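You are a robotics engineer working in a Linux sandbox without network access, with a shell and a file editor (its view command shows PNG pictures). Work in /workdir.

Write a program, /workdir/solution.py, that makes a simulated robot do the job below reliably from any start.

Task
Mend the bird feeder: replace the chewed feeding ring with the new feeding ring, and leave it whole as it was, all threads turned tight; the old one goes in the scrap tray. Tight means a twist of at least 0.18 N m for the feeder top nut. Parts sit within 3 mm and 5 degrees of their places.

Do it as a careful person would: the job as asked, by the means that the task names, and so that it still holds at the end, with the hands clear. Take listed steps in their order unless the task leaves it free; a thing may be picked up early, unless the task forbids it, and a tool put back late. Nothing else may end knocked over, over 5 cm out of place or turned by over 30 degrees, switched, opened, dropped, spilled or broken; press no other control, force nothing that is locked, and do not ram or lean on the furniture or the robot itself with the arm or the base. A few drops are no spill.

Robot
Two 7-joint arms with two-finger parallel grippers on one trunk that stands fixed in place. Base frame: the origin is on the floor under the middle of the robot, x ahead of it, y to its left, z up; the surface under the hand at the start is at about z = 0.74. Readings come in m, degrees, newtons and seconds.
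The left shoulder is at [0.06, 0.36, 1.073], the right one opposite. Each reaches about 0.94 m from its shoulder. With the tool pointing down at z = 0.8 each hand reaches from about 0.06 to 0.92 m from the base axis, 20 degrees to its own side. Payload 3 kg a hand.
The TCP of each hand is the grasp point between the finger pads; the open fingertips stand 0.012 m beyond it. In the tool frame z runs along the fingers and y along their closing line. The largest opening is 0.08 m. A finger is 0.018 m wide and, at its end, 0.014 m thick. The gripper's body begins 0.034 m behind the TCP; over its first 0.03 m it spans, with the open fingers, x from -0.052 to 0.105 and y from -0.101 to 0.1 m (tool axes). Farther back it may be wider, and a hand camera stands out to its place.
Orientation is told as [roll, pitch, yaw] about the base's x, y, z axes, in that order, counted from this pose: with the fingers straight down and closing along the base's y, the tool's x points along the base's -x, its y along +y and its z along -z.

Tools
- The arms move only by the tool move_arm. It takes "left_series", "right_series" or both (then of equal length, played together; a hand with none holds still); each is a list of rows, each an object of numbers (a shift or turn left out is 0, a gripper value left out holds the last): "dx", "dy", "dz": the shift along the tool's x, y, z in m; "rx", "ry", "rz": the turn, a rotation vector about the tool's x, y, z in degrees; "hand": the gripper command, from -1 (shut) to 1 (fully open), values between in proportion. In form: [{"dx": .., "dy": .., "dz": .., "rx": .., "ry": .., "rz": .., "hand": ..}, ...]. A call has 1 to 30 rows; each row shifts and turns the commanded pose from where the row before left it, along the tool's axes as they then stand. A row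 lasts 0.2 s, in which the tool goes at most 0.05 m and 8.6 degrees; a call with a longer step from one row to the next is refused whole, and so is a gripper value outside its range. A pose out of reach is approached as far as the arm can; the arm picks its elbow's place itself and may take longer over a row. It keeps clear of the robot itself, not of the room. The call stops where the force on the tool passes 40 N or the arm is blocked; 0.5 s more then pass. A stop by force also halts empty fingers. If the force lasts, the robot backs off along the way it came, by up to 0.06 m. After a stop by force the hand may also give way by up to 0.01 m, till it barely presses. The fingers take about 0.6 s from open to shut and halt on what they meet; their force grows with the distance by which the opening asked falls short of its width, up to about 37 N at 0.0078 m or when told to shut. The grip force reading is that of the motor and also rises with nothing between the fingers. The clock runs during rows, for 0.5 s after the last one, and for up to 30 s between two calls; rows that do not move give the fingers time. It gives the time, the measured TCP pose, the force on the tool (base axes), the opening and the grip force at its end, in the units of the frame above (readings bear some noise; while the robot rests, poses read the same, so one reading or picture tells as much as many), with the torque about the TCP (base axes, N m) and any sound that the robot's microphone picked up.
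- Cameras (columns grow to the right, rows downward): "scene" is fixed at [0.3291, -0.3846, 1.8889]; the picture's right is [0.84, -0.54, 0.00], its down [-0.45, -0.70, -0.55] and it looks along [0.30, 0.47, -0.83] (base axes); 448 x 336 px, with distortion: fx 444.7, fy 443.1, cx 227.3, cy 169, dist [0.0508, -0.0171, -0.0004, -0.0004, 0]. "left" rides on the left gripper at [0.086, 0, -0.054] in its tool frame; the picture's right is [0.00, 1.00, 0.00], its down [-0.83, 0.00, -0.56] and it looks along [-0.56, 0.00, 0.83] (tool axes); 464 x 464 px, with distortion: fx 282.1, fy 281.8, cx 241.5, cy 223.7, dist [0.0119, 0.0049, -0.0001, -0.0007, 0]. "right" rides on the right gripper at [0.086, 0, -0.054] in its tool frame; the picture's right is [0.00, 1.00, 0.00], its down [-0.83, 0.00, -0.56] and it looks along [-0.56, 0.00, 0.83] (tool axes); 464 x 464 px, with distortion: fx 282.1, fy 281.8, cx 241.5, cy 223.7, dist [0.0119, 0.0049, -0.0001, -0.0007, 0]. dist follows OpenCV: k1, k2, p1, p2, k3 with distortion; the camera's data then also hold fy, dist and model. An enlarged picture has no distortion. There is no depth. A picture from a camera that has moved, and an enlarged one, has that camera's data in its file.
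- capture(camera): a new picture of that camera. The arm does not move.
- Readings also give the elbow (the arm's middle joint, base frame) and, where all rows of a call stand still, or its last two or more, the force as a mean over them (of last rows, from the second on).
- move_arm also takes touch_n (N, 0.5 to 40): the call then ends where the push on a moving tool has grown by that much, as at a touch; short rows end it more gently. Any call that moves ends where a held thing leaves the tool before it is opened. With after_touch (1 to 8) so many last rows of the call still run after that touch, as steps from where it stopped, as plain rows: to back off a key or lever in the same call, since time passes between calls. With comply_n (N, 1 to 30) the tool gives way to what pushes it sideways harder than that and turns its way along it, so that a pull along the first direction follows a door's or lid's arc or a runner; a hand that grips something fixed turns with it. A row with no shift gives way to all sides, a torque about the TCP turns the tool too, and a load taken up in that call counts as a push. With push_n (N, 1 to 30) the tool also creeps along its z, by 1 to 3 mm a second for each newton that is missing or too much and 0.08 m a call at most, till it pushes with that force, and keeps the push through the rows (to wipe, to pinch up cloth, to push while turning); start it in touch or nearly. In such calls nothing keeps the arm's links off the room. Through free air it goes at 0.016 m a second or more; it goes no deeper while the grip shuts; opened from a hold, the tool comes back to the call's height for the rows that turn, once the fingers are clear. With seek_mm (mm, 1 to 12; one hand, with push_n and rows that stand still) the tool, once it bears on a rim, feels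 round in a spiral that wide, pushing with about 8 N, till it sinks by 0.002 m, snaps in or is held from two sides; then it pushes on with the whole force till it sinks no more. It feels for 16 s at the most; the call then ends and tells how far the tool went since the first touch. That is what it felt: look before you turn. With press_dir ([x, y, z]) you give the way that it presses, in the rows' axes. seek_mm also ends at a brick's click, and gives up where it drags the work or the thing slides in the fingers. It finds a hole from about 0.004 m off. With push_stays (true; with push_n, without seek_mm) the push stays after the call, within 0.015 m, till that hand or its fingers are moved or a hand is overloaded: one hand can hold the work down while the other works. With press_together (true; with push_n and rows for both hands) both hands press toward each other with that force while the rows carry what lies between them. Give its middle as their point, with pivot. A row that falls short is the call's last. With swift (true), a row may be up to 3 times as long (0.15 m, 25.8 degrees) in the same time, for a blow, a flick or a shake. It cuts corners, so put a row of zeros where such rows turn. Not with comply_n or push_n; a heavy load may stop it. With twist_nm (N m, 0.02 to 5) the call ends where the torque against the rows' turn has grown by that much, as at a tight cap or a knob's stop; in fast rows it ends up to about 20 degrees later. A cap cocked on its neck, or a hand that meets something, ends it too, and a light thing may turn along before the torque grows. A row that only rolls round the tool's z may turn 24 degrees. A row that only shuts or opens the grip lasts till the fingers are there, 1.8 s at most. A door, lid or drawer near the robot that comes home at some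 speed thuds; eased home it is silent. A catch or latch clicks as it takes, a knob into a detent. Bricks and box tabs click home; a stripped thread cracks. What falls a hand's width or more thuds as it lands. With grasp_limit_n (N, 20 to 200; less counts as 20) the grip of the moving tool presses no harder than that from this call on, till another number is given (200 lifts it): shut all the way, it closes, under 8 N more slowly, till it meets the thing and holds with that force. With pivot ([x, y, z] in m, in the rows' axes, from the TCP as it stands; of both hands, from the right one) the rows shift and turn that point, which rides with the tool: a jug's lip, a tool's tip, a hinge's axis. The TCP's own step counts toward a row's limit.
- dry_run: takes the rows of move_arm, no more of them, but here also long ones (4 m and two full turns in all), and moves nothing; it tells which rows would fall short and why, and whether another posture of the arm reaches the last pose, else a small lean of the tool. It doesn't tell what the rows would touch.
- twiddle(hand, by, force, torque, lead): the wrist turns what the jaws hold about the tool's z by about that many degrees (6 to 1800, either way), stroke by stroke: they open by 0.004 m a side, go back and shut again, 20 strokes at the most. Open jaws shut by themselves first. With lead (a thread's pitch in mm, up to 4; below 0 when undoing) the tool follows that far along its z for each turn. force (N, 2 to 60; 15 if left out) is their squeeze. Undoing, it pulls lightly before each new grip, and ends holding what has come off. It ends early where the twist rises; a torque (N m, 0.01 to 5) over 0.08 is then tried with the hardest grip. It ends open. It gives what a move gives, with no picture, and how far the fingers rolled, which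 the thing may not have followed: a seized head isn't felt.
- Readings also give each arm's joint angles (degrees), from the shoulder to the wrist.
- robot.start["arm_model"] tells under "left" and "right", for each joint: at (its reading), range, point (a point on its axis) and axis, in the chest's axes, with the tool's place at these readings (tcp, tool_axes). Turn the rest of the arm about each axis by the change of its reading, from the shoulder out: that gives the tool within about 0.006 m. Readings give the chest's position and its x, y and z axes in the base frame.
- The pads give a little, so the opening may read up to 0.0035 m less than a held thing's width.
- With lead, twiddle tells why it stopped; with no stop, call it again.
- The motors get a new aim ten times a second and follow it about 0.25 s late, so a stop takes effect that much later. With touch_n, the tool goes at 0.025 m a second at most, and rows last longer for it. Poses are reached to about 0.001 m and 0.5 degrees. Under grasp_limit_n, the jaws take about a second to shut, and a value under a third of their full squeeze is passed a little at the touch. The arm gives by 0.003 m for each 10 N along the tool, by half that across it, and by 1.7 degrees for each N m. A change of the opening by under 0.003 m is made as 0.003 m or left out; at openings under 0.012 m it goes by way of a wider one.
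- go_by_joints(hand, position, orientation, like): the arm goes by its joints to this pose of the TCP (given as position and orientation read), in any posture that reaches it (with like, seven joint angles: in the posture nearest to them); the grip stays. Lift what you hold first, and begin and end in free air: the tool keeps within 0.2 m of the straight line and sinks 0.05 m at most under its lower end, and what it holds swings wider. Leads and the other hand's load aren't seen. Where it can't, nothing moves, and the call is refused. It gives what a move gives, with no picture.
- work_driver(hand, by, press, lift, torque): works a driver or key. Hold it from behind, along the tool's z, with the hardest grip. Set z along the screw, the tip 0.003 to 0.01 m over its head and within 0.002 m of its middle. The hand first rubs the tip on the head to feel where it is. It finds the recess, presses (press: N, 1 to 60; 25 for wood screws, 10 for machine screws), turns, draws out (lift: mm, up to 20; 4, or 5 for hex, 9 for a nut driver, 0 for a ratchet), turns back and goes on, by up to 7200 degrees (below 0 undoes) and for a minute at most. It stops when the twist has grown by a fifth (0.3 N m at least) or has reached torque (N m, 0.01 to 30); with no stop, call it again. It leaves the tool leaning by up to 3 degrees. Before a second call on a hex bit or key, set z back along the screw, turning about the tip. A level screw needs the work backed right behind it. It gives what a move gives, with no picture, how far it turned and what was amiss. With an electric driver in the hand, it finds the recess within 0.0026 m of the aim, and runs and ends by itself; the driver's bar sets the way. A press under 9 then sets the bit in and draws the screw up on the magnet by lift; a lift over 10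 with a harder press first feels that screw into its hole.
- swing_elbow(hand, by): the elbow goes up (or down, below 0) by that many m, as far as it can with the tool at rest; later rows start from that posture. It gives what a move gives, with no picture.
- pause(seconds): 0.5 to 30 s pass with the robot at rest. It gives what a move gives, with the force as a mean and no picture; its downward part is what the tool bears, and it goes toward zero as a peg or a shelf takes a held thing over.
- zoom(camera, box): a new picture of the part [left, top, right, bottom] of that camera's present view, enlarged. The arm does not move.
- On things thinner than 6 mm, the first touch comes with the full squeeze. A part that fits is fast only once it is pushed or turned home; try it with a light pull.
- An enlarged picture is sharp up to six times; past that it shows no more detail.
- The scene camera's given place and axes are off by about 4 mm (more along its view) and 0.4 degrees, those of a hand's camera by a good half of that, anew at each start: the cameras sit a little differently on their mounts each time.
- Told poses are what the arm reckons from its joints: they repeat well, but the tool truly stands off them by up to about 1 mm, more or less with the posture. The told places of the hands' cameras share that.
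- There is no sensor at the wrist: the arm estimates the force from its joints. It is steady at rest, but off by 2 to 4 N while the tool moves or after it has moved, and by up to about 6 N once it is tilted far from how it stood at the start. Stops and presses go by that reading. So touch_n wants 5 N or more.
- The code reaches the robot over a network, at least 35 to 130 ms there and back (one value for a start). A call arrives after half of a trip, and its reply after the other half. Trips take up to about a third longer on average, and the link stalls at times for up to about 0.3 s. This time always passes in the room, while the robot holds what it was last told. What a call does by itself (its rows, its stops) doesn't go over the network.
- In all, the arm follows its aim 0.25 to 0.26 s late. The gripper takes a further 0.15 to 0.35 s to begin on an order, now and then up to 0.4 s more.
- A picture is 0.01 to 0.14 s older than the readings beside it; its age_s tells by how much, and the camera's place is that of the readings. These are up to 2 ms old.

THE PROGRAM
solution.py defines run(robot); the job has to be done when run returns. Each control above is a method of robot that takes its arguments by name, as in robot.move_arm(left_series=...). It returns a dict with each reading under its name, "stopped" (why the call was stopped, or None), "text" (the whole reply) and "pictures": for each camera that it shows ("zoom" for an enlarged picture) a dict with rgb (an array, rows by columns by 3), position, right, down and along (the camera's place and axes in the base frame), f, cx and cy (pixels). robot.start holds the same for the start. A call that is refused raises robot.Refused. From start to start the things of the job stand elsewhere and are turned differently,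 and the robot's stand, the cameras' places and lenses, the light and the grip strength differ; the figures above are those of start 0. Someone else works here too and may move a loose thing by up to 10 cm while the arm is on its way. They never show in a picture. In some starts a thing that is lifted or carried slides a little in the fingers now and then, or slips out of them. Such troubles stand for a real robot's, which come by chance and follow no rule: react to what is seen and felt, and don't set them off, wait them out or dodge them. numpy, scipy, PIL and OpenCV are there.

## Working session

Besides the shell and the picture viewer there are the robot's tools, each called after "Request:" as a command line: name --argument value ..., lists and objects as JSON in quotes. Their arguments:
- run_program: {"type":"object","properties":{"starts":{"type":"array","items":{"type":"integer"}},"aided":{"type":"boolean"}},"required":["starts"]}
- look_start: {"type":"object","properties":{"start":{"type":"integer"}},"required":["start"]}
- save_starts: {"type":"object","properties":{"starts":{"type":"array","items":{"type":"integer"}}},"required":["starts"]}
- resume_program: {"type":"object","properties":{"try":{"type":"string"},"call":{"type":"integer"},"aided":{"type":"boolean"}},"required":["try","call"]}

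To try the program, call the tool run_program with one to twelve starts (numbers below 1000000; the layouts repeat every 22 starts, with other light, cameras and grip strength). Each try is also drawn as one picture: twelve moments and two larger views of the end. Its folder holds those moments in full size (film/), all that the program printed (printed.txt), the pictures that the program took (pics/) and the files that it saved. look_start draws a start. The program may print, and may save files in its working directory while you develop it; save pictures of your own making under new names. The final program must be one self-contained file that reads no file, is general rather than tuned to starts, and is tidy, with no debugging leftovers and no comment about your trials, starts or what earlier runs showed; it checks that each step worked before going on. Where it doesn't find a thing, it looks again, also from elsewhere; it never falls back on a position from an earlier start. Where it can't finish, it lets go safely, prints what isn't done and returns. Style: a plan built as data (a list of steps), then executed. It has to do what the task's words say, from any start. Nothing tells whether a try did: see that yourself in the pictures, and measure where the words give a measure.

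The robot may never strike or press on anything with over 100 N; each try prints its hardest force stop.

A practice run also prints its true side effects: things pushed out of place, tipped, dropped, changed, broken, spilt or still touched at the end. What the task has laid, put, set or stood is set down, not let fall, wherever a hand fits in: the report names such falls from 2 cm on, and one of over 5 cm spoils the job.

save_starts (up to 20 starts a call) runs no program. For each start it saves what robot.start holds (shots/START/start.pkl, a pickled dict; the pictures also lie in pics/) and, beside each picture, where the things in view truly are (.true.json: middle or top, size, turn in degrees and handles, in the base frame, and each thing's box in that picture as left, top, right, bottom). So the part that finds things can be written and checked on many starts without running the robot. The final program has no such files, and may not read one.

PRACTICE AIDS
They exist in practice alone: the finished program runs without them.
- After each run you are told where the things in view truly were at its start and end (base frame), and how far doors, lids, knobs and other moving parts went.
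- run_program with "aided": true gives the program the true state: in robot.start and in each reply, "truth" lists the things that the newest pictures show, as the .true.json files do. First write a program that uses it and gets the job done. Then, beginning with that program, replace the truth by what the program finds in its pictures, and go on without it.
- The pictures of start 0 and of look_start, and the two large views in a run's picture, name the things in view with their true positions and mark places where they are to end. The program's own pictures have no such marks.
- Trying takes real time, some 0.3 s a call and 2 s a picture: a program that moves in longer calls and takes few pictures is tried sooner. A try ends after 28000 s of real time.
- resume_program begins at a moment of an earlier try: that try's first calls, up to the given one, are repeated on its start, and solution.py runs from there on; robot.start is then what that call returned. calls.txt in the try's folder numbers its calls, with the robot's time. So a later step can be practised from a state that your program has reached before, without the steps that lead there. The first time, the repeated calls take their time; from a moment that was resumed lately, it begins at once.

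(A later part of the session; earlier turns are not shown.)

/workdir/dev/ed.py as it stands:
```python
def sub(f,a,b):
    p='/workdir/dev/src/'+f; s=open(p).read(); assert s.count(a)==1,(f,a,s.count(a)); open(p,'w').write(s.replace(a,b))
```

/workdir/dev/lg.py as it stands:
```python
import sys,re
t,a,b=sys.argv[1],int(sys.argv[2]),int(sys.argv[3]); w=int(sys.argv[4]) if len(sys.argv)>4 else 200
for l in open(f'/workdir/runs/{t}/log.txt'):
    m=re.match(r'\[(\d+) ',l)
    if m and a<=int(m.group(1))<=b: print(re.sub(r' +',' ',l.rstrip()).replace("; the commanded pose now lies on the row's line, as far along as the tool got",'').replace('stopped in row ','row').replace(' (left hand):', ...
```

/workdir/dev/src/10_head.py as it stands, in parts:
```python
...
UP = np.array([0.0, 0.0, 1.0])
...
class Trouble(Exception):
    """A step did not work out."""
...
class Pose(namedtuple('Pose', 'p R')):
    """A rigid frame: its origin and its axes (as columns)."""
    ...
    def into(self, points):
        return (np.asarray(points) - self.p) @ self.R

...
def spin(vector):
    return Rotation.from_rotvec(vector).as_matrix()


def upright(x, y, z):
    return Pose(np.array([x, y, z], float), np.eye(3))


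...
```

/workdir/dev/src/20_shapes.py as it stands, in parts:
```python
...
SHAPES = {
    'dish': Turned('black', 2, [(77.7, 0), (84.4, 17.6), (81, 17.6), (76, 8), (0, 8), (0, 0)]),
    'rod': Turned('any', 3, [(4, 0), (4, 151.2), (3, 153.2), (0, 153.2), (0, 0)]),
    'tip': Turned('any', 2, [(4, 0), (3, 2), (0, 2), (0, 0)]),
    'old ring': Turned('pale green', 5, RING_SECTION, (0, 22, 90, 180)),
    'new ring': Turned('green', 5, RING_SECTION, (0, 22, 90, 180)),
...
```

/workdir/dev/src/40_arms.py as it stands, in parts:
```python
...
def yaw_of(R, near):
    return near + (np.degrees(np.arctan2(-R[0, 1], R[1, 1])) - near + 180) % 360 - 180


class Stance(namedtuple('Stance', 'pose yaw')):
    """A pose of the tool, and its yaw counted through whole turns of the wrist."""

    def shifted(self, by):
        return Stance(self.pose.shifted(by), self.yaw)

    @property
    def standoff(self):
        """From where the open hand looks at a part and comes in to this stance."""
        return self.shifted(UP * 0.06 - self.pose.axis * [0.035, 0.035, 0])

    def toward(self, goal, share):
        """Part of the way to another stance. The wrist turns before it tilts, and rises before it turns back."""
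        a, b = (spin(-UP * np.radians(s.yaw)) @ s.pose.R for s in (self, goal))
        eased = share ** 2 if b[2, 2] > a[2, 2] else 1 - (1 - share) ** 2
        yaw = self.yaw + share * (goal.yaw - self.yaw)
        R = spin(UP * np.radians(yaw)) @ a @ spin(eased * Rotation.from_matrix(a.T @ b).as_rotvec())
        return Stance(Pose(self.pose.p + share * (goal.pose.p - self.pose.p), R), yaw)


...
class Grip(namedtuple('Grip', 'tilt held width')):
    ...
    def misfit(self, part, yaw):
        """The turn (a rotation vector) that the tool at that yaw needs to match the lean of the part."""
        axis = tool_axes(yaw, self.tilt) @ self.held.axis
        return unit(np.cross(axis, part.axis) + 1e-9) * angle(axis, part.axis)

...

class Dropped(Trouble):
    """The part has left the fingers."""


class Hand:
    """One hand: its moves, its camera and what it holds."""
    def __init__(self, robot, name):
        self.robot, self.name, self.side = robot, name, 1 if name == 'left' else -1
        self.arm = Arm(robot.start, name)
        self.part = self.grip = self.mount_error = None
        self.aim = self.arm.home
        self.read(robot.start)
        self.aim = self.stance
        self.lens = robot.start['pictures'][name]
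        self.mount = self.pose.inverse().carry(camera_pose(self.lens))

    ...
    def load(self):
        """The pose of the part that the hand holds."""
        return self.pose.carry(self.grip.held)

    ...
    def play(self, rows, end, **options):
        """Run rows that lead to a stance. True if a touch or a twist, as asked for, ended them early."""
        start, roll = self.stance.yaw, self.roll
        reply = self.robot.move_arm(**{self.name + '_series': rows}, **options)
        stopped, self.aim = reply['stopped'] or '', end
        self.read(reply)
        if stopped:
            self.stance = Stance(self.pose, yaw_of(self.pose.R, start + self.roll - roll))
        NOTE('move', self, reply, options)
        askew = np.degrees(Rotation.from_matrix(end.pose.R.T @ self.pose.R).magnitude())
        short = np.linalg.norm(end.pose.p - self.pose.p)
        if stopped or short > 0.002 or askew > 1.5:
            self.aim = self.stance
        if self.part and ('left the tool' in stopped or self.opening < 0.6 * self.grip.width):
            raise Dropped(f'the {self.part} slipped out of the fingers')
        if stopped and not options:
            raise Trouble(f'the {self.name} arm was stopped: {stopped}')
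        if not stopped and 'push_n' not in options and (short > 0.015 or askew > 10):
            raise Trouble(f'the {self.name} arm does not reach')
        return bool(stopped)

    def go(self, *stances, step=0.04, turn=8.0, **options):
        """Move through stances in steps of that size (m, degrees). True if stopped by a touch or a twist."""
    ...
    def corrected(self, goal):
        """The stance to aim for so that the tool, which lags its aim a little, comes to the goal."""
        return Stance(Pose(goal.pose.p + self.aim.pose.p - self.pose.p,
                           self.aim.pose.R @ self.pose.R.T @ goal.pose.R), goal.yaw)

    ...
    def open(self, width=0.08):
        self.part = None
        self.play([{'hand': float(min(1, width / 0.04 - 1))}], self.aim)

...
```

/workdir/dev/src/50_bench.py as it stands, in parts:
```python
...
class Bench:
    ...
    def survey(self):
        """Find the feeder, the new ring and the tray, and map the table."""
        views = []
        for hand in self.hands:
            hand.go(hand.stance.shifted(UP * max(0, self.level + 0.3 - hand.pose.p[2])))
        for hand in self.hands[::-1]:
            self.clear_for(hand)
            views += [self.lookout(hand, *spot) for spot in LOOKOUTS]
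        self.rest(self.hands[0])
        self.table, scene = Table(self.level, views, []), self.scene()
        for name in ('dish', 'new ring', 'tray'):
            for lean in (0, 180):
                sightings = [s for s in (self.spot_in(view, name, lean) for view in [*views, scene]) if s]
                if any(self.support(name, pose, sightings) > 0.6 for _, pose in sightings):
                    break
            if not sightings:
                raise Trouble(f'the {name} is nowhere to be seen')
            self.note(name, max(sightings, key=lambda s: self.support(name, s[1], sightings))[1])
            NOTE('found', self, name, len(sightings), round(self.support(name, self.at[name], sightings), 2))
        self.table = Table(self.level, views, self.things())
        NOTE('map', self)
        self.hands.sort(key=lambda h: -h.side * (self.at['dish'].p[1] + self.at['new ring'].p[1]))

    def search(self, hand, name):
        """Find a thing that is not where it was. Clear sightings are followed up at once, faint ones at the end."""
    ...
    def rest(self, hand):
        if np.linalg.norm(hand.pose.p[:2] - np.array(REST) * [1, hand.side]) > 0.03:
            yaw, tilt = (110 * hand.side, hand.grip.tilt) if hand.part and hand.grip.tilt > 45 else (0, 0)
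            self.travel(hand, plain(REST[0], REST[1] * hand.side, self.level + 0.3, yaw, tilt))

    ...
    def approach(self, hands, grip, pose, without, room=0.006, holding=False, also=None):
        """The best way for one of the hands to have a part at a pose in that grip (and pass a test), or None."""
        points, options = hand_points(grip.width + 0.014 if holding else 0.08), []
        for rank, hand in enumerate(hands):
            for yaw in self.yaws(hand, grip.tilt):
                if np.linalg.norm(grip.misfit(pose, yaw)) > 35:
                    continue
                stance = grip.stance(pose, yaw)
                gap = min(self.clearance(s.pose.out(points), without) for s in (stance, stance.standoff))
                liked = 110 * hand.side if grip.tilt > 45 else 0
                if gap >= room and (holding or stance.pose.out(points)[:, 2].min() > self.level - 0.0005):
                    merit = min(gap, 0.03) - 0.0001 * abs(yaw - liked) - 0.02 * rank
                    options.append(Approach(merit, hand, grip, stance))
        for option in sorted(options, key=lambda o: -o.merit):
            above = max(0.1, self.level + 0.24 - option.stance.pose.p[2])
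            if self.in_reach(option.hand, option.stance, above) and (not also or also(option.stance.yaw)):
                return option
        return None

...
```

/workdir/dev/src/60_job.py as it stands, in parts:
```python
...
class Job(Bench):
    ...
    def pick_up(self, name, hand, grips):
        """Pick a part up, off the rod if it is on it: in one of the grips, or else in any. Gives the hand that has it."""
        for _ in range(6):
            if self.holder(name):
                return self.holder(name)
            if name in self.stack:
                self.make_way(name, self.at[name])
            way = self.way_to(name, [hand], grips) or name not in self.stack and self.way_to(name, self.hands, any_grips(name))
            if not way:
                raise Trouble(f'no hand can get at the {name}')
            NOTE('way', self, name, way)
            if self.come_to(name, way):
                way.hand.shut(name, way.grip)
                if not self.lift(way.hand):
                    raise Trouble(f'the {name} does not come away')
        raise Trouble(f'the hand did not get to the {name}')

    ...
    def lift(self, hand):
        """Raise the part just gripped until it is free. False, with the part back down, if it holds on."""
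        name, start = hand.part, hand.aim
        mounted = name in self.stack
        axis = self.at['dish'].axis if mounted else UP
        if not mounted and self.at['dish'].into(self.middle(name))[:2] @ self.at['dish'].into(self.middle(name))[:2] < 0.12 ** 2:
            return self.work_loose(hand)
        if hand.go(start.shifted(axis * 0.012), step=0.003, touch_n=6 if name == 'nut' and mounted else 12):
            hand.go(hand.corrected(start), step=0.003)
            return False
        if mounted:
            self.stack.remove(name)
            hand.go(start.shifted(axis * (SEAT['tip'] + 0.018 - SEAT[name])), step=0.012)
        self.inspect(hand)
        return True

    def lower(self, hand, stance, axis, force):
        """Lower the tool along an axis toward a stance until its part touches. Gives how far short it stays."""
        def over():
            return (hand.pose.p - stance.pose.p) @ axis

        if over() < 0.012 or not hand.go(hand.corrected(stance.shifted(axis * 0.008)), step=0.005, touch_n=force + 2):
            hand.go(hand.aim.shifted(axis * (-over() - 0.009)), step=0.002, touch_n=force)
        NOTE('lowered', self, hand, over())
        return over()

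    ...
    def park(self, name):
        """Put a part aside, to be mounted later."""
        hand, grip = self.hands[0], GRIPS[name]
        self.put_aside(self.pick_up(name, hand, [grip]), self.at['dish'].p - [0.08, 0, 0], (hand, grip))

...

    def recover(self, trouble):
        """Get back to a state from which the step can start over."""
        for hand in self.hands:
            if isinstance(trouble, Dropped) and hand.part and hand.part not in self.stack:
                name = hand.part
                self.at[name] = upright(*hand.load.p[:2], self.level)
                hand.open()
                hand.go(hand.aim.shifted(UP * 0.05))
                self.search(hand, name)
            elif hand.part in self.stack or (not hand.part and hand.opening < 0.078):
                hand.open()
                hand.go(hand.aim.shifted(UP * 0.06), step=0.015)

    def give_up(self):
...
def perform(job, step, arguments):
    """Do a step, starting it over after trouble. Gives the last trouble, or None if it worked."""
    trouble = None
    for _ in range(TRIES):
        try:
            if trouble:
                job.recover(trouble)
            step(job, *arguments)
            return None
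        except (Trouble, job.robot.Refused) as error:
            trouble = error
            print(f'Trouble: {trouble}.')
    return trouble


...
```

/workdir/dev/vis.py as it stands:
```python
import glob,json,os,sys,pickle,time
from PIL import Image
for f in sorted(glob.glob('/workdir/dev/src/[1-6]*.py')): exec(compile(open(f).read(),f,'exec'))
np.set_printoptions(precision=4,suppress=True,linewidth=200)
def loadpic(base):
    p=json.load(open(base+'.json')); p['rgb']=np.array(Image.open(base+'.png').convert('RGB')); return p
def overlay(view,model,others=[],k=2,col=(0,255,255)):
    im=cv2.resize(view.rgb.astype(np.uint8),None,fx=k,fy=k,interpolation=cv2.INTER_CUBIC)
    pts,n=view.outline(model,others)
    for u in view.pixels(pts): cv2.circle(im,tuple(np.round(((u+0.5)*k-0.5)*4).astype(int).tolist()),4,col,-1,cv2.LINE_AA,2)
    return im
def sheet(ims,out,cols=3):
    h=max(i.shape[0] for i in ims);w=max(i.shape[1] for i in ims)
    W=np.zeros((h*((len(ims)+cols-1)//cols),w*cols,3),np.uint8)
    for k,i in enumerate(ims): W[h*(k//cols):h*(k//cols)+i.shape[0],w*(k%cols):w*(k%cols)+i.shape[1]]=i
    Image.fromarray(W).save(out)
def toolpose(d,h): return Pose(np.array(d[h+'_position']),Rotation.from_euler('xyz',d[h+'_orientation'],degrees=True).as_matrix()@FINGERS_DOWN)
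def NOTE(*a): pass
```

View /workdir/dev/m.png

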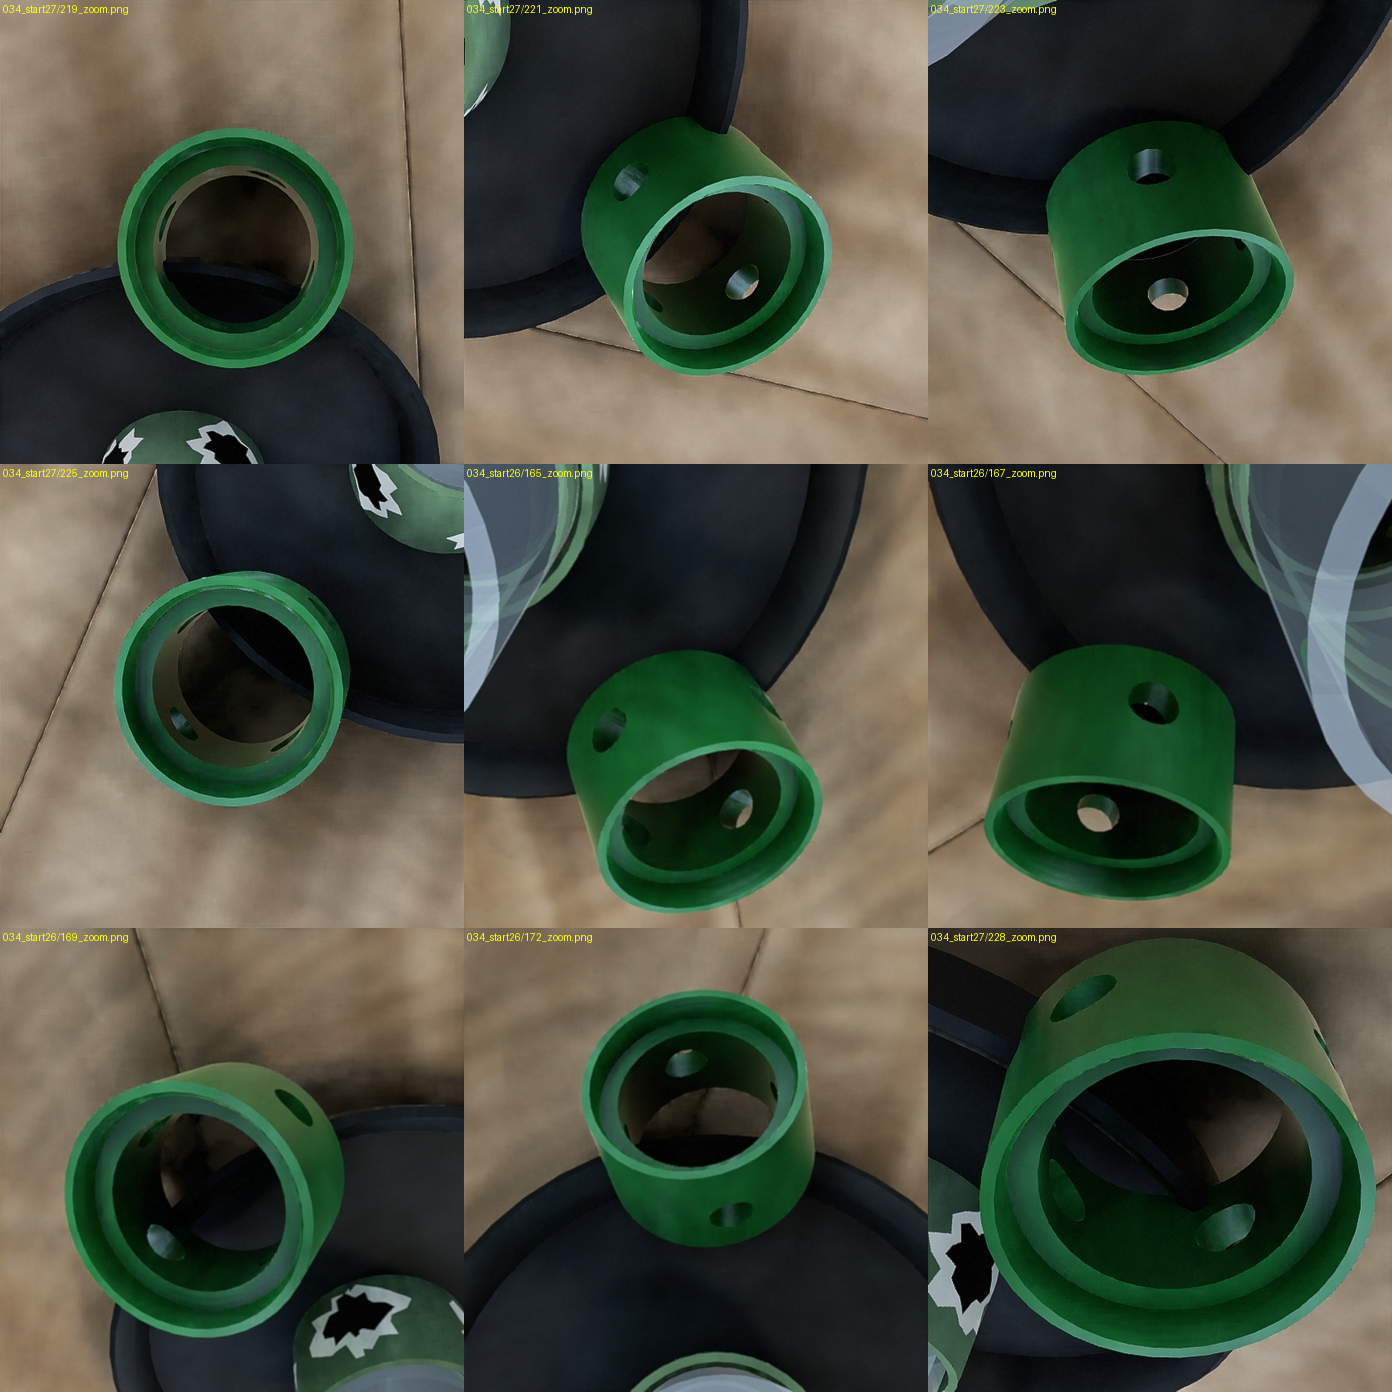

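```bash
cd /workdir/dev && cat ed.py && cat > /tmp/e.py <<'EOF'
import sys; sys.path.insert(0,'/workdir/dev')
from ed import sub
sub('40_arms.py', '''class Dropped(Trouble):
    """The part has left the fingers."""


''', '')
sub('40_arms.py', "self.part = self.grip = self.mount_error = None", "self.part = self.grip = self.lost = self.mount_error = None")
sub('40_arms.py', '''            raise Dropped(f'the {self.part} slipped out of the fingers')
''', '''            self.lost, self.part = (self.part, self.load), None
            raise Trouble(f'the {self.lost[0]} slipped out of the fingers')
''')
sub('40_arms.py', '''    @property
    def standoff(self):''', '''    def turned(self, point, vector):
        """Turned about a point by a rotation vector in degrees."""
        R = spin(np.radians(vector))
        return Stance(Pose(point + R @ (self.pose.p - point), R @ self.pose.R), yaw_of(R @ self.pose.R, self.yaw))

    @property
    def standoff(self):''')
sub('50_bench.py', "grip.misfit(pose, yaw)) > 35:", "grip.misfit(pose, yaw)) > 46:")
sub('60_job.py', '''        if not mounted and self.at['dish'].into(self.middle(name))[:2] @ self.at['dish'].into(self.middle(name))[:2] < 0.12 ** 2:
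            return self.work_loose(hand)
        if hand.go(start.shifted(axis * 0.012), step=0.003, touch_n=6 if name == 'nut' and mounted else 12):
            hand.go(hand.corrected(start), step=0.003)
            return False
''', '''        if not mounted and self.on_rim(name):
            free = self.work_loose(hand)
        else:
            free = not hand.go(start.shifted(axis * 0.012), step=0.003, touch_n=6 if name == 'nut' and mounted else 12)
        if not free:
            hand.go(hand.corrected(start), step=0.003, touch_n=20)
            return False
''')
sub('60_job.py', '''    def lower(self, hand''', '''    def on_rim(self, name):
        """Whether a loose part leans on the rim of the dish, where it may be caught."""
        across = np.linalg.norm(self.at['dish'].into(self.middle(name))[:2])
        return 8 < self.at[name].lean < 50 and abs(across - SHAPES['dish'].radius) < SHAPES[name].radius

    def work_loose(self, hand):
        """Pull lightly at the part and twist it to and fro. True once it no longer takes the dish along."""
        slack, middle, pulled = hand.force[2], self.middle(hand.part, hand.load), hand.aim.shifted(UP * 0.009)
        for twist in (0, 12, -12, 20, -20, 0):
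            hand.go(pulled.turned(middle, UP * twist), step=0.003, turn=6)
            if hand.force[2] > slack - 5:
                hand.go(hand.aim.shifted(UP * 0.01), step=0.003)
                if hand.force[2] > slack - 5:
                    return True
        return False

    def lower(self, hand''')
sub('60_job.py', '''    def recover(self, trouble):
        """Get back to a state from which the step can start over."""
        for hand in self.hands:
            if isinstance(trouble, Dropped) and hand.part and hand.part not in self.stack:
                name = hand.part
                self.at[name] = upright(*hand.load.p[:2], self.level)
                hand.open()
                hand.go(hand.aim.shifted(UP * 0.05))
                self.search(hand, name)
            elif hand.part in self.stack or (not hand.part and hand.opening < 0.078):
                hand.open()
                hand.go(hand.aim.shifted(UP * 0.06), step=0.015)
''', '''    def release(self, hand):
        """Open a hand that carries nothing, and draw it back."""
        if hand.opening < 0.078 and (not hand.part or hand.part in self.stack):
            hand.open()
            hand.go(hand.aim.standoff, step=0.015)

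    def recover(self):
        """Get back to a state from which a step can start over."""
        for hand in self.hands:
            self.release(hand)
            if hand.lost and hand.lost[0] not in self.stack:
                name, pose = hand.lost
                self.at[name] = upright(*pose.p[:2], self.level)
                self.search(hand, name)
            hand.lost = None
''')
sub('60_job.py', '''        for hand in self.hands:
            if hand.part and hand.part not in self.stack:
                with contextlib.suppress(Trouble, self.robot.Refused):
                    self.park(hand.part)
            with contextlib.suppress(Trouble, self.robot.Refused):
                if hand.part:
                    hand.go(hand.aim.shifted(UP * (self.level - hand.pose.p[2])), step=0.005, touch_n=6)
            with contextlib.suppress(Trouble, self.robot.Refused):
                hand.open()
                hand.go(hand.aim.shifted(UP * 0.02))
                self.rest(hand)
''', '''        def park(hand):
            if hand.part and hand.part not in self.stack:
                self.park(hand.part)

        def put_down(hand):
            if hand.part and hand.part not in self.stack:
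                hand.go(hand.aim.shifted(UP * (self.level - hand.pose.p[2])), step=0.005, touch_n=6)
                hand.part = None

        for hand, action in itertools.product(self.hands, (park, put_down, self.release, self.rest)):
            with contextlib.suppress(Trouble, self.robot.Refused):
                action(hand)
''')
sub('60_job.py', "job.recover(trouble)", "job.recover()")
sub('60_job.py', '''                if not self.lift(way.hand):
                    raise Trouble''', '''                if not self.lift(way.hand):
                    way.hand.part = None
                    raise Trouble''')
EOF
python /tmp/e.py && ./build.sh dev && cat t5.py && ls ../runs | tail -5
```

```text
def sub(f,a,b):
    p='/workdir/dev/src/'+f; s=open(p).read(); assert s.count(a)==1,(f,a,s.count(a)); open(p,'w').write(s.replace(a,b))
import re
from vis import *
def truth_of(n):
    T={}
    for f in glob.glob(f'/workdir/shots/{n%22}/pics/*.true.json'):
        j=json.load(open(f)); 
        for t in (j if isinstance(j,list) else j.get('things',j)): T[t['name']]=t
    return T
class B(Bench):
    def __init__(s): s.level=0.74; s.table=None; s.hands=[]; s.at={}; s.stack=['dish', 'rod', 'old ring', 'tube', 'collar', 'roof', 'nut']
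for t in sys.argv[1:]:
    d='/workdir/runs/'+t; n=int(re.search(r'start(\d+)',t).group(1)); T=truth_of(n)
    fs=[f for f in sorted(glob.glob(d+'/pics/*.json')) if '/000' not in f][:9]
    views=[View(loadpic(f[:-5])) for f in fs]
    b=B(); b.table=Table(0.74,views[:8],[]); out=[t]
    for name,tn in (('dish','bird feeder dish'),('new ring','new feeding ring'),('tray','scrap tray')):
        c=np.array(T[tn]['centre'])
        S=[s for s in (b.spot_in(v,name,0) for v in views) if s]
        p=max(S,key=lambda s:s[0]+b.support(name,s[1],S))[1]; b.note(name,p)
        false=[round(b.support(name,s[1],S),2) for s in S if np.linalg.norm((s[1].p-c)[:2])>0.025]
        out.append(f'{name} {np.round((p.p-c)[:2]*1000)} {b.support(name,p,S):.2f} false {max(false+[0])}')
    print(' | '.join(out),flush=True)
033_start14
034_start26
034_start27
034_start31
034_start36
```

```bash
cd /workdir/dev && nproc && ls -d ../runs/02[2-4]* | xargs -n1 basename | tr '\n' ' '; echo; time (ls -d ../runs/02[2-4]* | xargs -n1 basename | xargs -P 4 -n 6 python t5.py)
```

```text
2
022_start10 022_start12 022_start13 022_start15 022_start16 022_start17 022_start18 022_start19 022_start20 022_start21 023_start5 024_start10 024_start13 024_start14 024_start17 024_start18 024_start19 024_start4 024_start5 024_start9 
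022_start18 | dish [-2. -0.] 3.21 false 0 | new ring [-0. -3.] 2.58 false 0 | tray [-6.  1.] 2.44 false 0
022_start10 | dish [ 5. -2.] 3.29 false 0.2 | new ring [8. 2.] 2.38 false 0.2 | tray [ 2. -0.] 2.93 false 0
024_start5 | dish [-1.  3.] 1.43 false 0 | new ring [1. 1.] 1.87 false 0.15 | tray [-2.  5.] 3.43 false 0
024_start13 | dish [1. 0.] 1.76 false 0.23 | new ring [ 1. -1.] 2.62 false 0.16 | tray [ 1. -2.] 2.83 false 0
022_start19 | dish [-1.  1.] 2.46 false 0 | new ring [-2.  3.] 2.31 false 0 | tray [-3.  2.] 3.53 false 0
022_start12 | dish [-4. -0.] 3.56 false 0.34 | new ring [ 2. -2.] 3.36 false 0 | tray [-5. -2.] 2.61 false 0
024_start14 | dish [-1.  1.] 1.75 false 0.52 | new ring [4. 6.] 1.38 false 0 | tray [-2. -0.] 3.20 false 0
024_start9 | dish [-12.   1.] 2.48 false 0 | new ring [-27.  -9.] 2.25 false 2.27 | tray [-2. -1.] 3.12 false 0
022_start20 | dish [-2. -0.] 2.65 false 0 | new ring [ 2. -2.] 2.90 false 0 | tray [-6.  2.] 3.42 false 0
024_start17 | dish [-1. -3.] 2.99 false 0 | new ring [ 2. -1.] 2.41 false 0 | tray [-2. -0.] 3.52 false 0
022_start13 | dish [1. 0.] 2.54 false 0.23 | new ring [ 1. -1.] 2.65 false 0.3 | tray [ 1. -3.] 2.87 false 0
022_start21 | dish [-5.  1.] 2.92 false 0.28 | new ring [-2. -0.] 2.39 false 0 | tray [-6.  2.] 1.94 false 0
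024_start18 | dish [-3. -0.] 3.14 false 0 | new ring [-1. -1.] 2.63 false 0 | tray [-1.  0.] 2.34 false 0
022_start15 | dish [-4. -1.] 2.90 false 0 | new ring [0. 3.] 2.89 false 0 | tray [ 5. -1.] 2.46 false 0
024_start19 | dish [-1.  1.] 2.52 false 0 | new ring [-2.  4.] 2.30 false 0 | tray [-3.  3.] 4.15 false 0
022_start16 | dish [-2. -0.] 2.23 false 0 | new ring [0. 3.] 2.35 false 0 | tray [-1. -1.] 2.39 false 0
024_start4 | dish [ 1. -3.] 2.16 false 0 | new ring [ 6. -8.] 0.89 false 0 | tray [1. 1.] 2.73 false 0
022_start17 | dish [-1. -4.] 2.99 false 0 | new ring [ 3. -1.] 2.41 false 0 | tray [ 0. -3.] 3.46 false 0Traceback (most recent call last):
  File "/workdir/dev/t5.py", line 15, in <module>
    b=B(); b.table=Table(0.74,views[:8],[]); out=[t]
                   ~~~~~^^^^^^^^^^^^^^^^^^^
  File "/workdir/dev/src/35_table.py", line 24, in __init__
    top = hull(max(patches(self.wood(spots, views, things, 0.6), 1), key=np.sum))
               ~~~^^^^^^^^^^^^^^^^^^^^^^^^^^^^^^^^^^^^^^^^^^^^^^^^^^^^^^^^^^^^^^
ValueError: max() iterable argument is empty

real	2m28.490s
user	4m43.701s
sys	0m3.393s
```

Request:
run_program --starts '[17,22,23,24,25,28,29,30,33,34,37,38]' --aided true

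```text
start 17: the program ran to its end; ended at 599 s after 351 calls; force stops 0; side effects: none; picture: runs/035_start17/film.png
truly, at the start (base frame, m): bird feeder dish middle [0.524, 0.045, 0.821], turned -124.0 degrees; new feeding ring middle [0.653, 0.344, 0.758], turned -99.0 degrees; feeder roof middle [0.524, 0.045, 0.868], turned -124.0 degrees; feeder top nut middle [0.524, 0.045, 0.902], turned -124.0 degrees; chewed feeding ring middle [0.524, 0.045, 0.766], turned -124.0 degrees; feeder scrap top [0.65, -0.23, 0.744], turned -90.0 degrees; scrap tray middle [0.65, -0.23, 0.755], turned -90.0 degrees; bird feeder leaflet middle [0.891, 0.173, 0.873], turned -82.0 degrees
truly, at the end (base frame, m): bird feeder dish middle [0.526, 0.042, 0.821], turned -123.0 degrees; new feeding ring middle [0.527, 0.042, 0.766], turned -100.0 degrees; feeder roof middle [0.526, 0.043, 0.868], turned -121.0 degrees; feeder top nut middle [0.526, 0.042, 0.902], turned -163.0 degrees; chewed feeding ring middle [0.649, -0.228, 0.762], turned -122.0 degrees; feeder scrap top [0.65, -0.23, 0.744], turned -90.0 degrees
[351] The feeder is mended and the chewed ring is in the scrap tray.

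start 22: the program ran to its end; ended at 646 s after 371 calls; force stops 0; side effects: none; picture: runs/035_start22/film.png
truly, at the start (base frame, m): bird feeder dish middle [0.716, 0.303, 0.821], turned -157.0 degrees; new feeding ring middle [0.847, 0.286, 0.758], turned -97.0 degrees; seed tube middle [0.716, 0.303, 0.816], turned -157.0 degrees; feeder roof middle [0.716, 0.303, 0.868], turned -157.0 degrees; feeder top nut middle [0.716, 0.303, 0.902], turned -157.0 degrees; chewed feeding ring middle [0.716, 0.303, 0.766], turned -157.0 degrees; feeder scrap top [0.691, 0.009, 0.744], turned 15.0 degrees; scrap tray middle [0.691, 0.009, 0.755], turned 15.0 degrees
truly, at the end (base frame, m): bird feeder dish middle [0.716, 0.302, 0.821], turned -158.0 degrees; new feeding ring middle [0.716, 0.302, 0.766], turned -69.0 degrees; seed tube middle [0.716, 0.302, 0.816], turned -158.0 degrees; feeder roof middle [0.717, 0.302, 0.868], turned -158.0 degrees; feeder top nut middle [0.716, 0.302, 0.902], turned -91.0 degrees; chewed feeding ring middle [0.689, 0.01, 0.762], turned 168.0 degrees; feeder scrap top [0.691, 0.009, 0.744], turned 15.0 degrees
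[371] The feeder is mended and the chewed ring is in the scrap tray.

start 23: the program ran to its end; ended at 692 s after 403 calls; force stops 3, the hardest at 54 N; side effects: none; picture: runs/035_start23/film.png
truly, at the start (base frame, m): bird feeder dish middle [0.718, 0.135, 0.821], turned -45.0 degrees; new feeding ring middle [0.607, 0.166, 0.758], turned -62.0 degrees; seed tube middle [0.718, 0.135, 0.816], turned -45.0 degrees; feeder roof middle [0.718, 0.135, 0.868], turned -45.0 degrees; feeder top nut middle [0.718, 0.135, 0.902], turned -45.0 degrees; chewed feeding ring middle [0.718, 0.135, 0.766], turned -45.0 degrees; feeder scrap top [0.7, -0.23, 0.744], turned -90.0 degrees; scrap tray middle [0.7, -0.23, 0.755], turned -90.0 degrees
truly, at the end (base frame, m): bird feeder dish middle [0.718, 0.133, 0.821], turned -46.0 degrees; new feeding ring middle [0.718, 0.132, 0.766], turned -92.0 degrees; seed tube middle [0.719, 0.132, 0.816], turned -46.0 degrees; feeder roof middle [0.718, 0.133, 0.868], turned -46.0 degrees; feeder top nut middle [0.718, 0.133, 0.902], turned 46.0 degrees; chewed feeding ring middle [0.7, -0.229, 0.762], turned -95.0 degrees; feeder scrap top [0.7, -0.23, 0.744], turned -90.0 degrees
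[294] Trouble: the left arm was stopped: stopped in row 1 (left hand): the force on the tool passed its limit at 40 N (the readings are from after the stop); the commanded pose is now the measured one.
[301] Trouble: the left arm was stopped: stopped in row 1 (left hand): the force on the tool passed its limit at 43 N (the readings are from after the stop); the commanded pose is now the measured one.
[308] Trouble: the left arm was stopped: stopped in row 1 (left hand): the force on the tool passed its limit at 54 N (the readings are from after the stop); the commanded pose is now the measured one.
[403] The feeder is mended and the chewed ring is in the scrap tray.

start 24: the program ran to its end; ended at 651 s after 367 calls; force stops 0; side effects: none; picture: runs/035_start24/film.png
truly, at the start (base frame, m): bird feeder dish middle [0.579, 0.235, 0.821], turned -134.0 degrees; new feeding ring middle [0.594, 0.347, 0.758], turned -106.0 degrees; seed tube middle [0.579, 0.235, 0.816], turned -134.0 degrees; feeder roof middle [0.579, 0.235, 0.868], turned -134.0 degrees; feeder top nut middle [0.579, 0.235, 0.902], turned -134.0 degrees; chewed feeding ring middle [0.579, 0.235, 0.766], turned -134.0 degrees; feeder scrap top [0.65, -0.08, 0.744], turned -90.0 degrees; scrap tray middle [0.65, -0.08, 0.755], turned -90.0 degrees
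truly, at the end (base frame, m): bird feeder dish middle [0.578, 0.237, 0.821], turned -136.0 degrees; new feeding ring middle [0.578, 0.237, 0.766], turned -77.0 degrees; seed tube middle [0.578, 0.236, 0.816], turned -137.0 degrees; feeder roof middle [0.578, 0.237, 0.868], turned -137.0 degrees; feeder top nut middle [0.578, 0.237, 0.902], turned -17.0 degrees; chewed feeding ring middle [0.649, -0.078, 0.762], turned -145.0 degrees; feeder scrap top [0.65, -0.08, 0.744], turned -90.0 degrees; rack end middle [0.454, -0.8, 0.8], turned -90.0 degrees; rack end middle [0.506, -0.8, 0.8], turned -90.0 degrees
[367] The feeder is mended and the chewed ring is in the scrap tray.

start 25: the program ran to its end; ended at 656 s after 366 calls; force stops 0; side effects: none; picture: runs/035_start25/film.png
truly, at the start (base frame, m): bird feeder dish middle [0.605, 0.082, 0.821], turned -135.0 degrees; new feeding ring middle [0.796, 0.336, 0.758], turned -100.0 degrees; seed tube middle [0.605, 0.082, 0.816], turned -135.0 degrees; feeder roof middle [0.605, 0.082, 0.868], turned -135.0 degrees; feeder top nut middle [0.605, 0.082, 0.902], turned -135.0 degrees; chewed feeding ring middle [0.605, 0.082, 0.766], turned -135.0 degrees; feeder scrap top [0.7, -0.23, 0.744], turned -90.0 degrees; scrap tray middle [0.7, -0.23, 0.755], turned -90.0 degrees
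truly, at the end (base frame, m): bird feeder dish middle [0.609, 0.086, 0.821], turned -134.0 degrees; new feeding ring middle [0.61, 0.086, 0.766], turned -90.0 degrees; seed tube middle [0.611, 0.086, 0.816], turned -133.0 degrees; feeder roof middle [0.609, 0.086, 0.868], turned -135.0 degrees; feeder top nut middle [0.609, 0.086, 0.902], turned -94.0 degrees; chewed feeding ring middle [0.699, -0.23, 0.762], turned -174.0 degrees; feeder scrap top [0.7, -0.23, 0.744], turned -90.0 degrees
[366] The feeder is mended and the chewed ring is in the scrap tray.

start 28: the program ran to its end; ended at 610 s after 354 calls; force stops 1, the hardest at 40 N; side effects: none; picture: runs/035_start28/film.png
truly, at the start (base frame, m): bird feeder dish middle [0.483, -0.02, 0.821], turned -128.0 degrees; new feeding ring middle [0.587, 0.307, 0.758], turned -93.0 degrees; seed tube middle [0.483, -0.02, 0.816], turned -128.0 degrees; feeder roof middle [0.483, -0.02, 0.868], turned -128.0 degrees; feeder top nut middle [0.483, -0.02, 0.902], turned -128.0 degrees; chewed feeding ring middle [0.483, -0.02, 0.766], turned -128.0 degrees; feeder scrap top [0.6, -0.23, 0.744], turned -90.0 degrees; scrap tray middle [0.6, -0.23, 0.755], turned -90.0 degrees; bird feeder leaflet middle [0.882, 0.045, 0.873], turned -86.0 degrees
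truly, at the end (base frame, m): bird feeder dish middle [0.481, -0.025, 0.821], turned -129.0 degrees; new feeding ring middle [0.481, -0.024, 0.766], turned -94.0 degrees; feeder roof middle [0.481, -0.024, 0.868], turned -131.0 degrees; feeder top nut middle [0.481, -0.025, 0.902], turned 133.0 degrees; chewed feeding ring middle [0.599, -0.23, 0.762], turned -123.0 degrees; feeder scrap top [0.6, -0.23, 0.744], turned -90.0 degrees; scrap tray middle [0.6, -0.23, 0.755], turned -90.0 degrees
[255] Trouble: the left arm was stopped: stopped in row 1 (left hand): the force on the tool passed its limit at 40 N (the readings are from after the stop); the commanded pose is now the measured one.
[354] The feeder is mended and the chewed ring is in the scrap tray.

start 29: the program ran to its end; ended at 629 s after 357 calls; force stops 0; side effects: none; picture: runs/035_start29/film.png
truly, at the start (base frame, m): bird feeder dish middle [0.642, 0.253, 0.821], turned -71.0 degrees; new feeding ring middle [0.579, 0.42, 0.758], turned -74.0 degrees; seed tube middle [0.642, 0.253, 0.816], turned -71.0 degrees; feeder roof middle [0.643, 0.253, 0.868], turned -71.0 degrees; feeder top nut middle [0.642, 0.253, 0.902], turned -71.0 degrees; chewed feeding ring middle [0.642, 0.253, 0.766], turned -71.0 degrees; feeder scrap top [0.75, -0.13, 0.744], turned -90.0 degrees; scrap tray middle [0.75, -0.13, 0.755], turned -90.0 degrees
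truly, at the end (base frame, m): bird feeder dish middle [0.644, 0.256, 0.821], turned -70.0 degrees; new feeding ring middle [0.645, 0.257, 0.766], turned -73.0 degrees; seed tube middle [0.645, 0.257, 0.816], turned -61.0 degrees; feeder roof middle [0.644, 0.256, 0.868], turned -66.0 degrees; feeder top nut middle [0.644, 0.256, 0.902], turned -177.0 degrees; chewed feeding ring middle [0.749, -0.131, 0.762], turned -90.0 degrees; feeder scrap top [0.75, -0.13, 0.744], turned -90.0 degrees
[357] The feeder is mended and the chewed ring is in the scrap tray.

start 30: the program ran to its end; ended at 618 s after 352 calls; force stops 0; side effects: none; picture: runs/035_start30/film.png
truly, at the start (base frame, m): bird feeder dish middle [0.682, 0.072, 0.821], turned -121.0 degrees; new feeding ring middle [0.73, 0.269, 0.758], turned -106.0 degrees; seed tube middle [0.682, 0.072, 0.816], turned -121.0 degrees; feeder roof middle [0.682, 0.072, 0.868], turned -121.0 degrees; feeder top nut middle [0.682, 0.072, 0.902], turned -121.0 degrees; chewed feeding ring middle [0.682, 0.072, 0.766], turned -121.0 degrees; feeder scrap top [0.7, -0.18, 0.744], turned -90.0 degrees; bird feeder leaflet middle [0.974, 0.253, 0.873], turned -88.0 degrees; scrap tray middle [0.7, -0.18, 0.755], turned -90.0 degrees
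truly, at the end (base frame, m): bird feeder dish middle [0.678, 0.07, 0.821], turned -122.0 degrees; new feeding ring middle [0.677, 0.07, 0.766], turned -106.0 degrees; seed tube middle [0.677, 0.07, 0.816], turned -122.0 degrees; feeder roof middle [0.677, 0.07, 0.868], turned -123.0 degrees; feeder top nut middle [0.678, 0.07, 0.902], turned -40.0 degrees; chewed feeding ring middle [0.698, -0.182, 0.762], turned -151.0 degrees; feeder scrap top [0.7, -0.18, 0.744], turned -90.0 degrees
[352] The feeder is mended and the chewed ring is in the scrap tray.

start 33: the program ran to its end; ended at 606 s after 344 calls; force stops 0; side effects: none; picture: runs/035_start33/film.png
truly, at the start (base frame, m): bird feeder dish middle [0.594, 0.129, 0.821], turned -106.0 degrees; new feeding ring middle [0.691, 0.298, 0.758], turned -91.0 degrees; seed tube middle [0.594, 0.129, 0.816], turned -106.0 degrees; feeder roof middle [0.594, 0.129, 0.868], turned -106.0 degrees; feeder top nut middle [0.594, 0.129, 0.902], turned -106.0 degrees; chewed feeding ring middle [0.594, 0.129, 0.766], turned -106.0 degrees; feeder scrap top [0.7, -0.23, 0.744], turned -90.0 degrees; scrap tray middle [0.7, -0.23, 0.755], turned -90.0 degrees; bird feeder leaflet middle [0.867, 0.183, 0.873], turned -98.0 degrees
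truly, at the end (base frame, m): bird feeder dish middle [0.594, 0.129, 0.821], turned -105.0 degrees; new feeding ring middle [0.594, 0.128, 0.766], turned -102.0 degrees; seed tube middle [0.594, 0.128, 0.816], turned -104.0 degrees; feeder roof middle [0.593, 0.129, 0.868], turned 171.0 degrees; feeder top nut middle [0.594, 0.129, 0.902], turned -89.0 degrees; chewed feeding ring middle [0.699, -0.227, 0.762], turned -125.0 degrees; feeder scrap top [0.7, -0.23, 0.744], turned -90.0 degrees
[344] The feeder is mended and the chewed ring is in the scrap tray.

start 34: the program ran to its end; ended at 289 s after 162 calls; force stops 0; side effects: none; picture: runs/035_start34/film.png
truly, at the start (base frame, m): bird feeder dish middle [0.723, -0.044, 0.821], turned -114.0 degrees; new feeding ring middle [0.774, 0.275, 0.758], turned -87.0 degrees; seed tube middle [0.723, -0.044, 0.816], turned -114.0 degrees; feeder roof middle [0.723, -0.044, 0.868], turned -114.0 degrees; feeder top nut middle [0.723, -0.044, 0.902], turned -114.0 degrees; chewed feeding ring middle [0.723, -0.044, 0.766], turned -114.0 degrees; feeder scrap top [0.75, -0.28, 0.744], turned -90.0 degrees
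truly, at the end (base frame, m): bird feeder dish middle [0.723, -0.043, 0.821], turned -112.0 degrees; new feeding ring middle [0.774, 0.275, 0.758], turned -87.0 degrees; seed tube middle [0.52, 0.01, 0.78], turned -122.0 degrees; tube collar middle [0.581, -0.15, 0.749], turned -112.0 degrees; feeder roof middle [0.601, 0.129, 0.762], turned -112.0 degrees; feeder top nut middle [0.562, -0.051, 0.752], turned -67.0 degrees; chewed feeding ring middle [0.601, 0.29, 0.758], turned -110.0 degrees; feeder scrap top [0.75, -0.28, 0.744], turned -90.0 degrees
[153] Trouble: there is no free spot for the old ring.
[153] Trouble: there is no free spot for the old ring.
[153] Trouble: there is no free spot for the old ring.
[153] Trouble: there is no free spot for the old ring.
[162] Not done: take the chewed ring off; put the chewed ring in the scrap tray; put the new ring on; put the tube on; put the collar on; put the roof on; screw the nut on tight; check the feeder.

start 37: the program ran to its end; ended at 669 s after 354 calls; force stops 0; side effects: none; picture: runs/035_start37/film.png
truly, at the start (base frame, m): bird feeder dish middle [0.71, 0.142, 0.821], turned -109.0 degrees; new feeding ring middle [0.784, 0.298, 0.758], turned -117.0 degrees; seed tube middle [0.71, 0.142, 0.816], turned -109.0 degrees; feeder roof middle [0.71, 0.142, 0.868], turned -109.0 degrees; feeder top nut middle [0.71, 0.142, 0.902], turned -109.0 degrees; chewed feeding ring middle [0.71, 0.142, 0.766], turned -109.0 degrees; feeder scrap top [0.75, -0.23, 0.744], turned -90.0 degrees; scrap tray middle [0.75, -0.23, 0.755], turned -90.0 degrees
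truly, at the end (base frame, m): bird feeder dish middle [0.71, 0.139, 0.821], turned -108.0 degrees; new feeding ring middle [0.711, 0.139, 0.766], turned -107.0 degrees; seed tube middle [0.711, 0.139, 0.816], turned -117.0 degrees; feeder roof middle [0.71, 0.14, 0.868], turned -109.0 degrees; feeder top nut middle [0.71, 0.139, 0.902], turned 33.0 degrees; chewed feeding ring middle [0.732, -0.229, 0.762], turned -118.0 degrees; feeder scrap top [0.75, -0.23, 0.744], turned -90.0 degrees
[354] The feeder is mended and the chewed ring is in the scrap tray.

start 38: the program ran to its end; ended at 765 s after 437 calls; force stops 1, the hardest at 40 N; side effects: none; picture: runs/035_start38/film.png
truly, at the start (base frame, m): bird feeder dish middle [0.739, 0.073, 0.821], turned -99.0 degrees; new feeding ring middle [0.794, 0.398, 0.758], turned -99.0 degrees; seed tube middle [0.739, 0.073, 0.816], turned -99.0 degrees; feeder roof middle [0.739, 0.073, 0.868], turned -99.0 degrees; feeder top nut middle [0.739, 0.073, 0.902], turned -99.0 degrees; chewed feeding ring middle [0.739, 0.073, 0.766], turned -99.0 degrees; feeder scrap top [0.75, -0.13, 0.744], turned -90.0 degrees; scrap tray middle [0.75, -0.13, 0.755], turned -90.0 degrees
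truly, at the end (base frame, m): bird feeder dish middle [0.738, 0.072, 0.821], turned -100.0 degrees; new feeding ring middle [0.738, 0.071, 0.766], turned 56.0 degrees; seed tube middle [0.739, 0.07, 0.816], turned -99.0 degrees; feeder roof middle [0.738, 0.071, 0.868], turned -69.0 degrees; feeder top nut middle [0.738, 0.072, 0.902], turned 5.0 degrees; chewed feeding ring middle [0.749, -0.128, 0.762], turned -129.0 degrees; feeder scrap top [0.75, -0.13, 0.744], turned -90.0 degrees
[199] Trouble: the new ring slipped out of the fingers.
[249] Trouble: the new ring slipped out of the fingers.
[363] Trouble: the left arm was stopped: stopped in row 1 (left hand): the force on the tool passed its limit at 40 N (the readings are from after the stop); the commanded pose is now the measured one.
[437] The feeder is mended and the chewed ring is in the scrap tray.
```

```bash
cd /workdir/dev && echo == 23; python lg.py 035_start23 280 318 235; echo == 28; python lg.py 035_start28 243 258 235
```

```text
== 23
[280 471s] seen roof None None 0.04/1.00
[281 471s] sighted roof ('0.86', array([0.5076, 0.3865, 0.7398]), 'lean 0', 'err [-0.3 -0.6 -0.2] tilt 0 yaw -48.0')
[289 488s] exam roof left cam [ 0.1 -0.6 -3. ] [0.5081 0.3866 0.7396] axis [ 0.0012 -0.0025 1. ] lean 0.2 [('0', [0.55, 0.82, 0.82, 0.84])] err [ 0.1 -0.5 -0.4] tilt 0 yaw -48.0
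[289 488s] way roof left tilt 0 yaw 0 lean 0 lands 0
[291 496s] seen roof [0.5084 0.3865 0.7392] lean 0.1 0.81/1.00 err [ 0.3 -0.5 -0.8] tilt 0 yaw -48.0
[293 500s] mv l [0.5085 0.3867 0.7761] yaw -0 d [0.4 0.3 2. ] F [2. 1. 0.2] T [-0.21 0.23 -0.09] w 0.0798 {'touch_n': 9}
[294 501s] mv l [0.5089 0.3866 0.7771] yaw -0 d [ 0.4 -0.1 1. ] F [1.2 0.7 0.1] T [-0.08 0.11 -0.1 ] w 0.0399 row1 the force on the tool passed its limit at 40 N (the readings are from after the stop);
[294 501s] Trouble: the left arm was stopped: row1 the force on the tool passed its limit at 40 N (the readings are from after the stop); the commanded pose is now the measured one.
[296 504s] way roof left tilt 0 yaw 0 lean 0 lands 0
[298 505s] seen roof [0.5085 0.3862 0.7393] lean 0.1 0.81/1.00 err [ 0.5 -0.9 -0.7] tilt 0 yaw -48.0
[300 508s] mv l [0.5089 0.3865 0.7758] yaw -0 d [-0.3 0.2 -0. ] F [1. 0.9 0.4] T [-0.09 -0.03 0.01] w 0.0798 {'touch_n': 9}
[301 509s] mv l [0.5083 0.3866 0.777 ] yaw 0 d [-0.9 0.3 1.2] F [2.7 1.7 1.3] T [-0.25 0.21 -0.01] w 0.0338 row1 the force on the tool passed its limit at 43 N (the readings are from after the stop);
[301 509s] Trouble: the left arm was stopped: row1 the force on the tool passed its limit at 43 N (the readings are from after the stop); the commanded pose is now the measured one.
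[303 512s] way roof left tilt 0 yaw 0 lean 0 lands 0
[305 513s] seen roof [0.5098 0.3858 0.7393] lean 0.1 0.80/1.00 err [ 0.8 -1.3 -0.7] tilt 0 yaw -45.0
[307 516s] mv l [0.5102 0.3857 0.7754] yaw 0 d [ 0.7 -0.4 -0.5] F [1.1 1.1 1.4] T [-0.05 0.08 -0.03] w 0.0802 {'touch_n': 9}
[308 518s] mv l [0.5098 0.3856 0.7774] yaw 0 d [ 0.3 -0.5 1.5] F [1.8 1.7 0.2] T [-0.1 0.17 -0.12] w 0.0239 row1 the force on the tool passed its limit at 54 N (the readings are from after the stop);
[308 518s] Trouble: the left arm was stopped: row1 the force on the tool passed its limit at 54 N (the readings are from after the stop); the commanded pose is now the measured one.
[310 520s] way roof left tilt 0 yaw 0 lean 0 lands 0
[312 521s] seen roof [0.5101 0.3857 0.7395] lean 0.1 0.79/1.00 err [ 0. -0.3 -0.5] tilt 0 yaw -45.0
[314 524s] mv l [0.5105 0.386 0.7767] yaw -0 d [ 0.6 0.1 -0.2] F [1.9 1.1 0.9] T [-0.18 0.17 -0.06] w 0.0802 {'touch_n': 9}
[316 528s] mv l [0.5098 0.386 0.7877] yaw -0 d [-0.1 0.1 -1.2] F [ 2.1 2.8 -3.1] T [-0.34 0.13 0.03] w 0.0239 {'touch_n': 12}
[317 528s] held roof off [-0.1 -0.1 -0.8] tilt 0.4 0.81/1.00 0.80/1.00 err [ 0.5 -0.1 -0.6] tilt 0 yaw -45.0
== 28
[245 417s] mv l [ 0.4826 -0.0196 0.8797] yaw 0 d [ 0.7 0.2 -0.3] F [-1.2 -1.6 1.9] T [ 0.27 -0.13 0.14] w 0.0506 {'touch_n': 9}
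[246 420s] mv l [ 0.4824 -0.0198 0.8702] yaw 0 d [0.5 0. 7.2] F [-1.2 -0.7 1.3] T [ 0.16 -0.39 0.17] w 0.0506 {'touch_n': 7} row9 TOUCH
[246 420s] lowered collar -1.4
[250 423s] seen collar [ 0.4825 -0.0197 0.8505] lean 0.1 0.95/1.00 err [-0.5 0.3 0.5] tilt 0 yaw -127.0
[250 423s] seated collar [ 0. 0.4 -1.4] 0.0
[250 423s] STEP put the roof on cpu 37
[250 423s] way roof left tilt 0 yaw 0 lean 0 lands 0
[252 426s] seen roof [0.4812 0.1895 0.7407] lean 0.2 0.89/0.97 err [ 0.2 -0.5 0.7] tilt 0 yaw -128.0
[254 430s] mv l [0.4818 0.1891 0.7768] yaw 0 d [ 0.9 -0.4 -0.4] F [-1.5 0. 1.3] T [ 0.12 -0.42 -0.01] w 0.0796 {'touch_n': 9}
[255 431s] mv l [0.4816 0.1893 0.7775] yaw 0 d [ 0.7 -0.2 0.3] F [-1.1 0.4 0.3] T [ 0.27 -0.4 0. ] w 0.0251 row1 the force on the tool passed its limit at 40 N (the readings are from after the stop);
[255 431s] Trouble: the left arm was stopped: row1 the force on the tool passed its limit at 40 N (the readings are from after the stop); the commanded pose is now the measured one.
[257 434s] way roof left tilt 0 yaw 0 lean 0 lands 0
```

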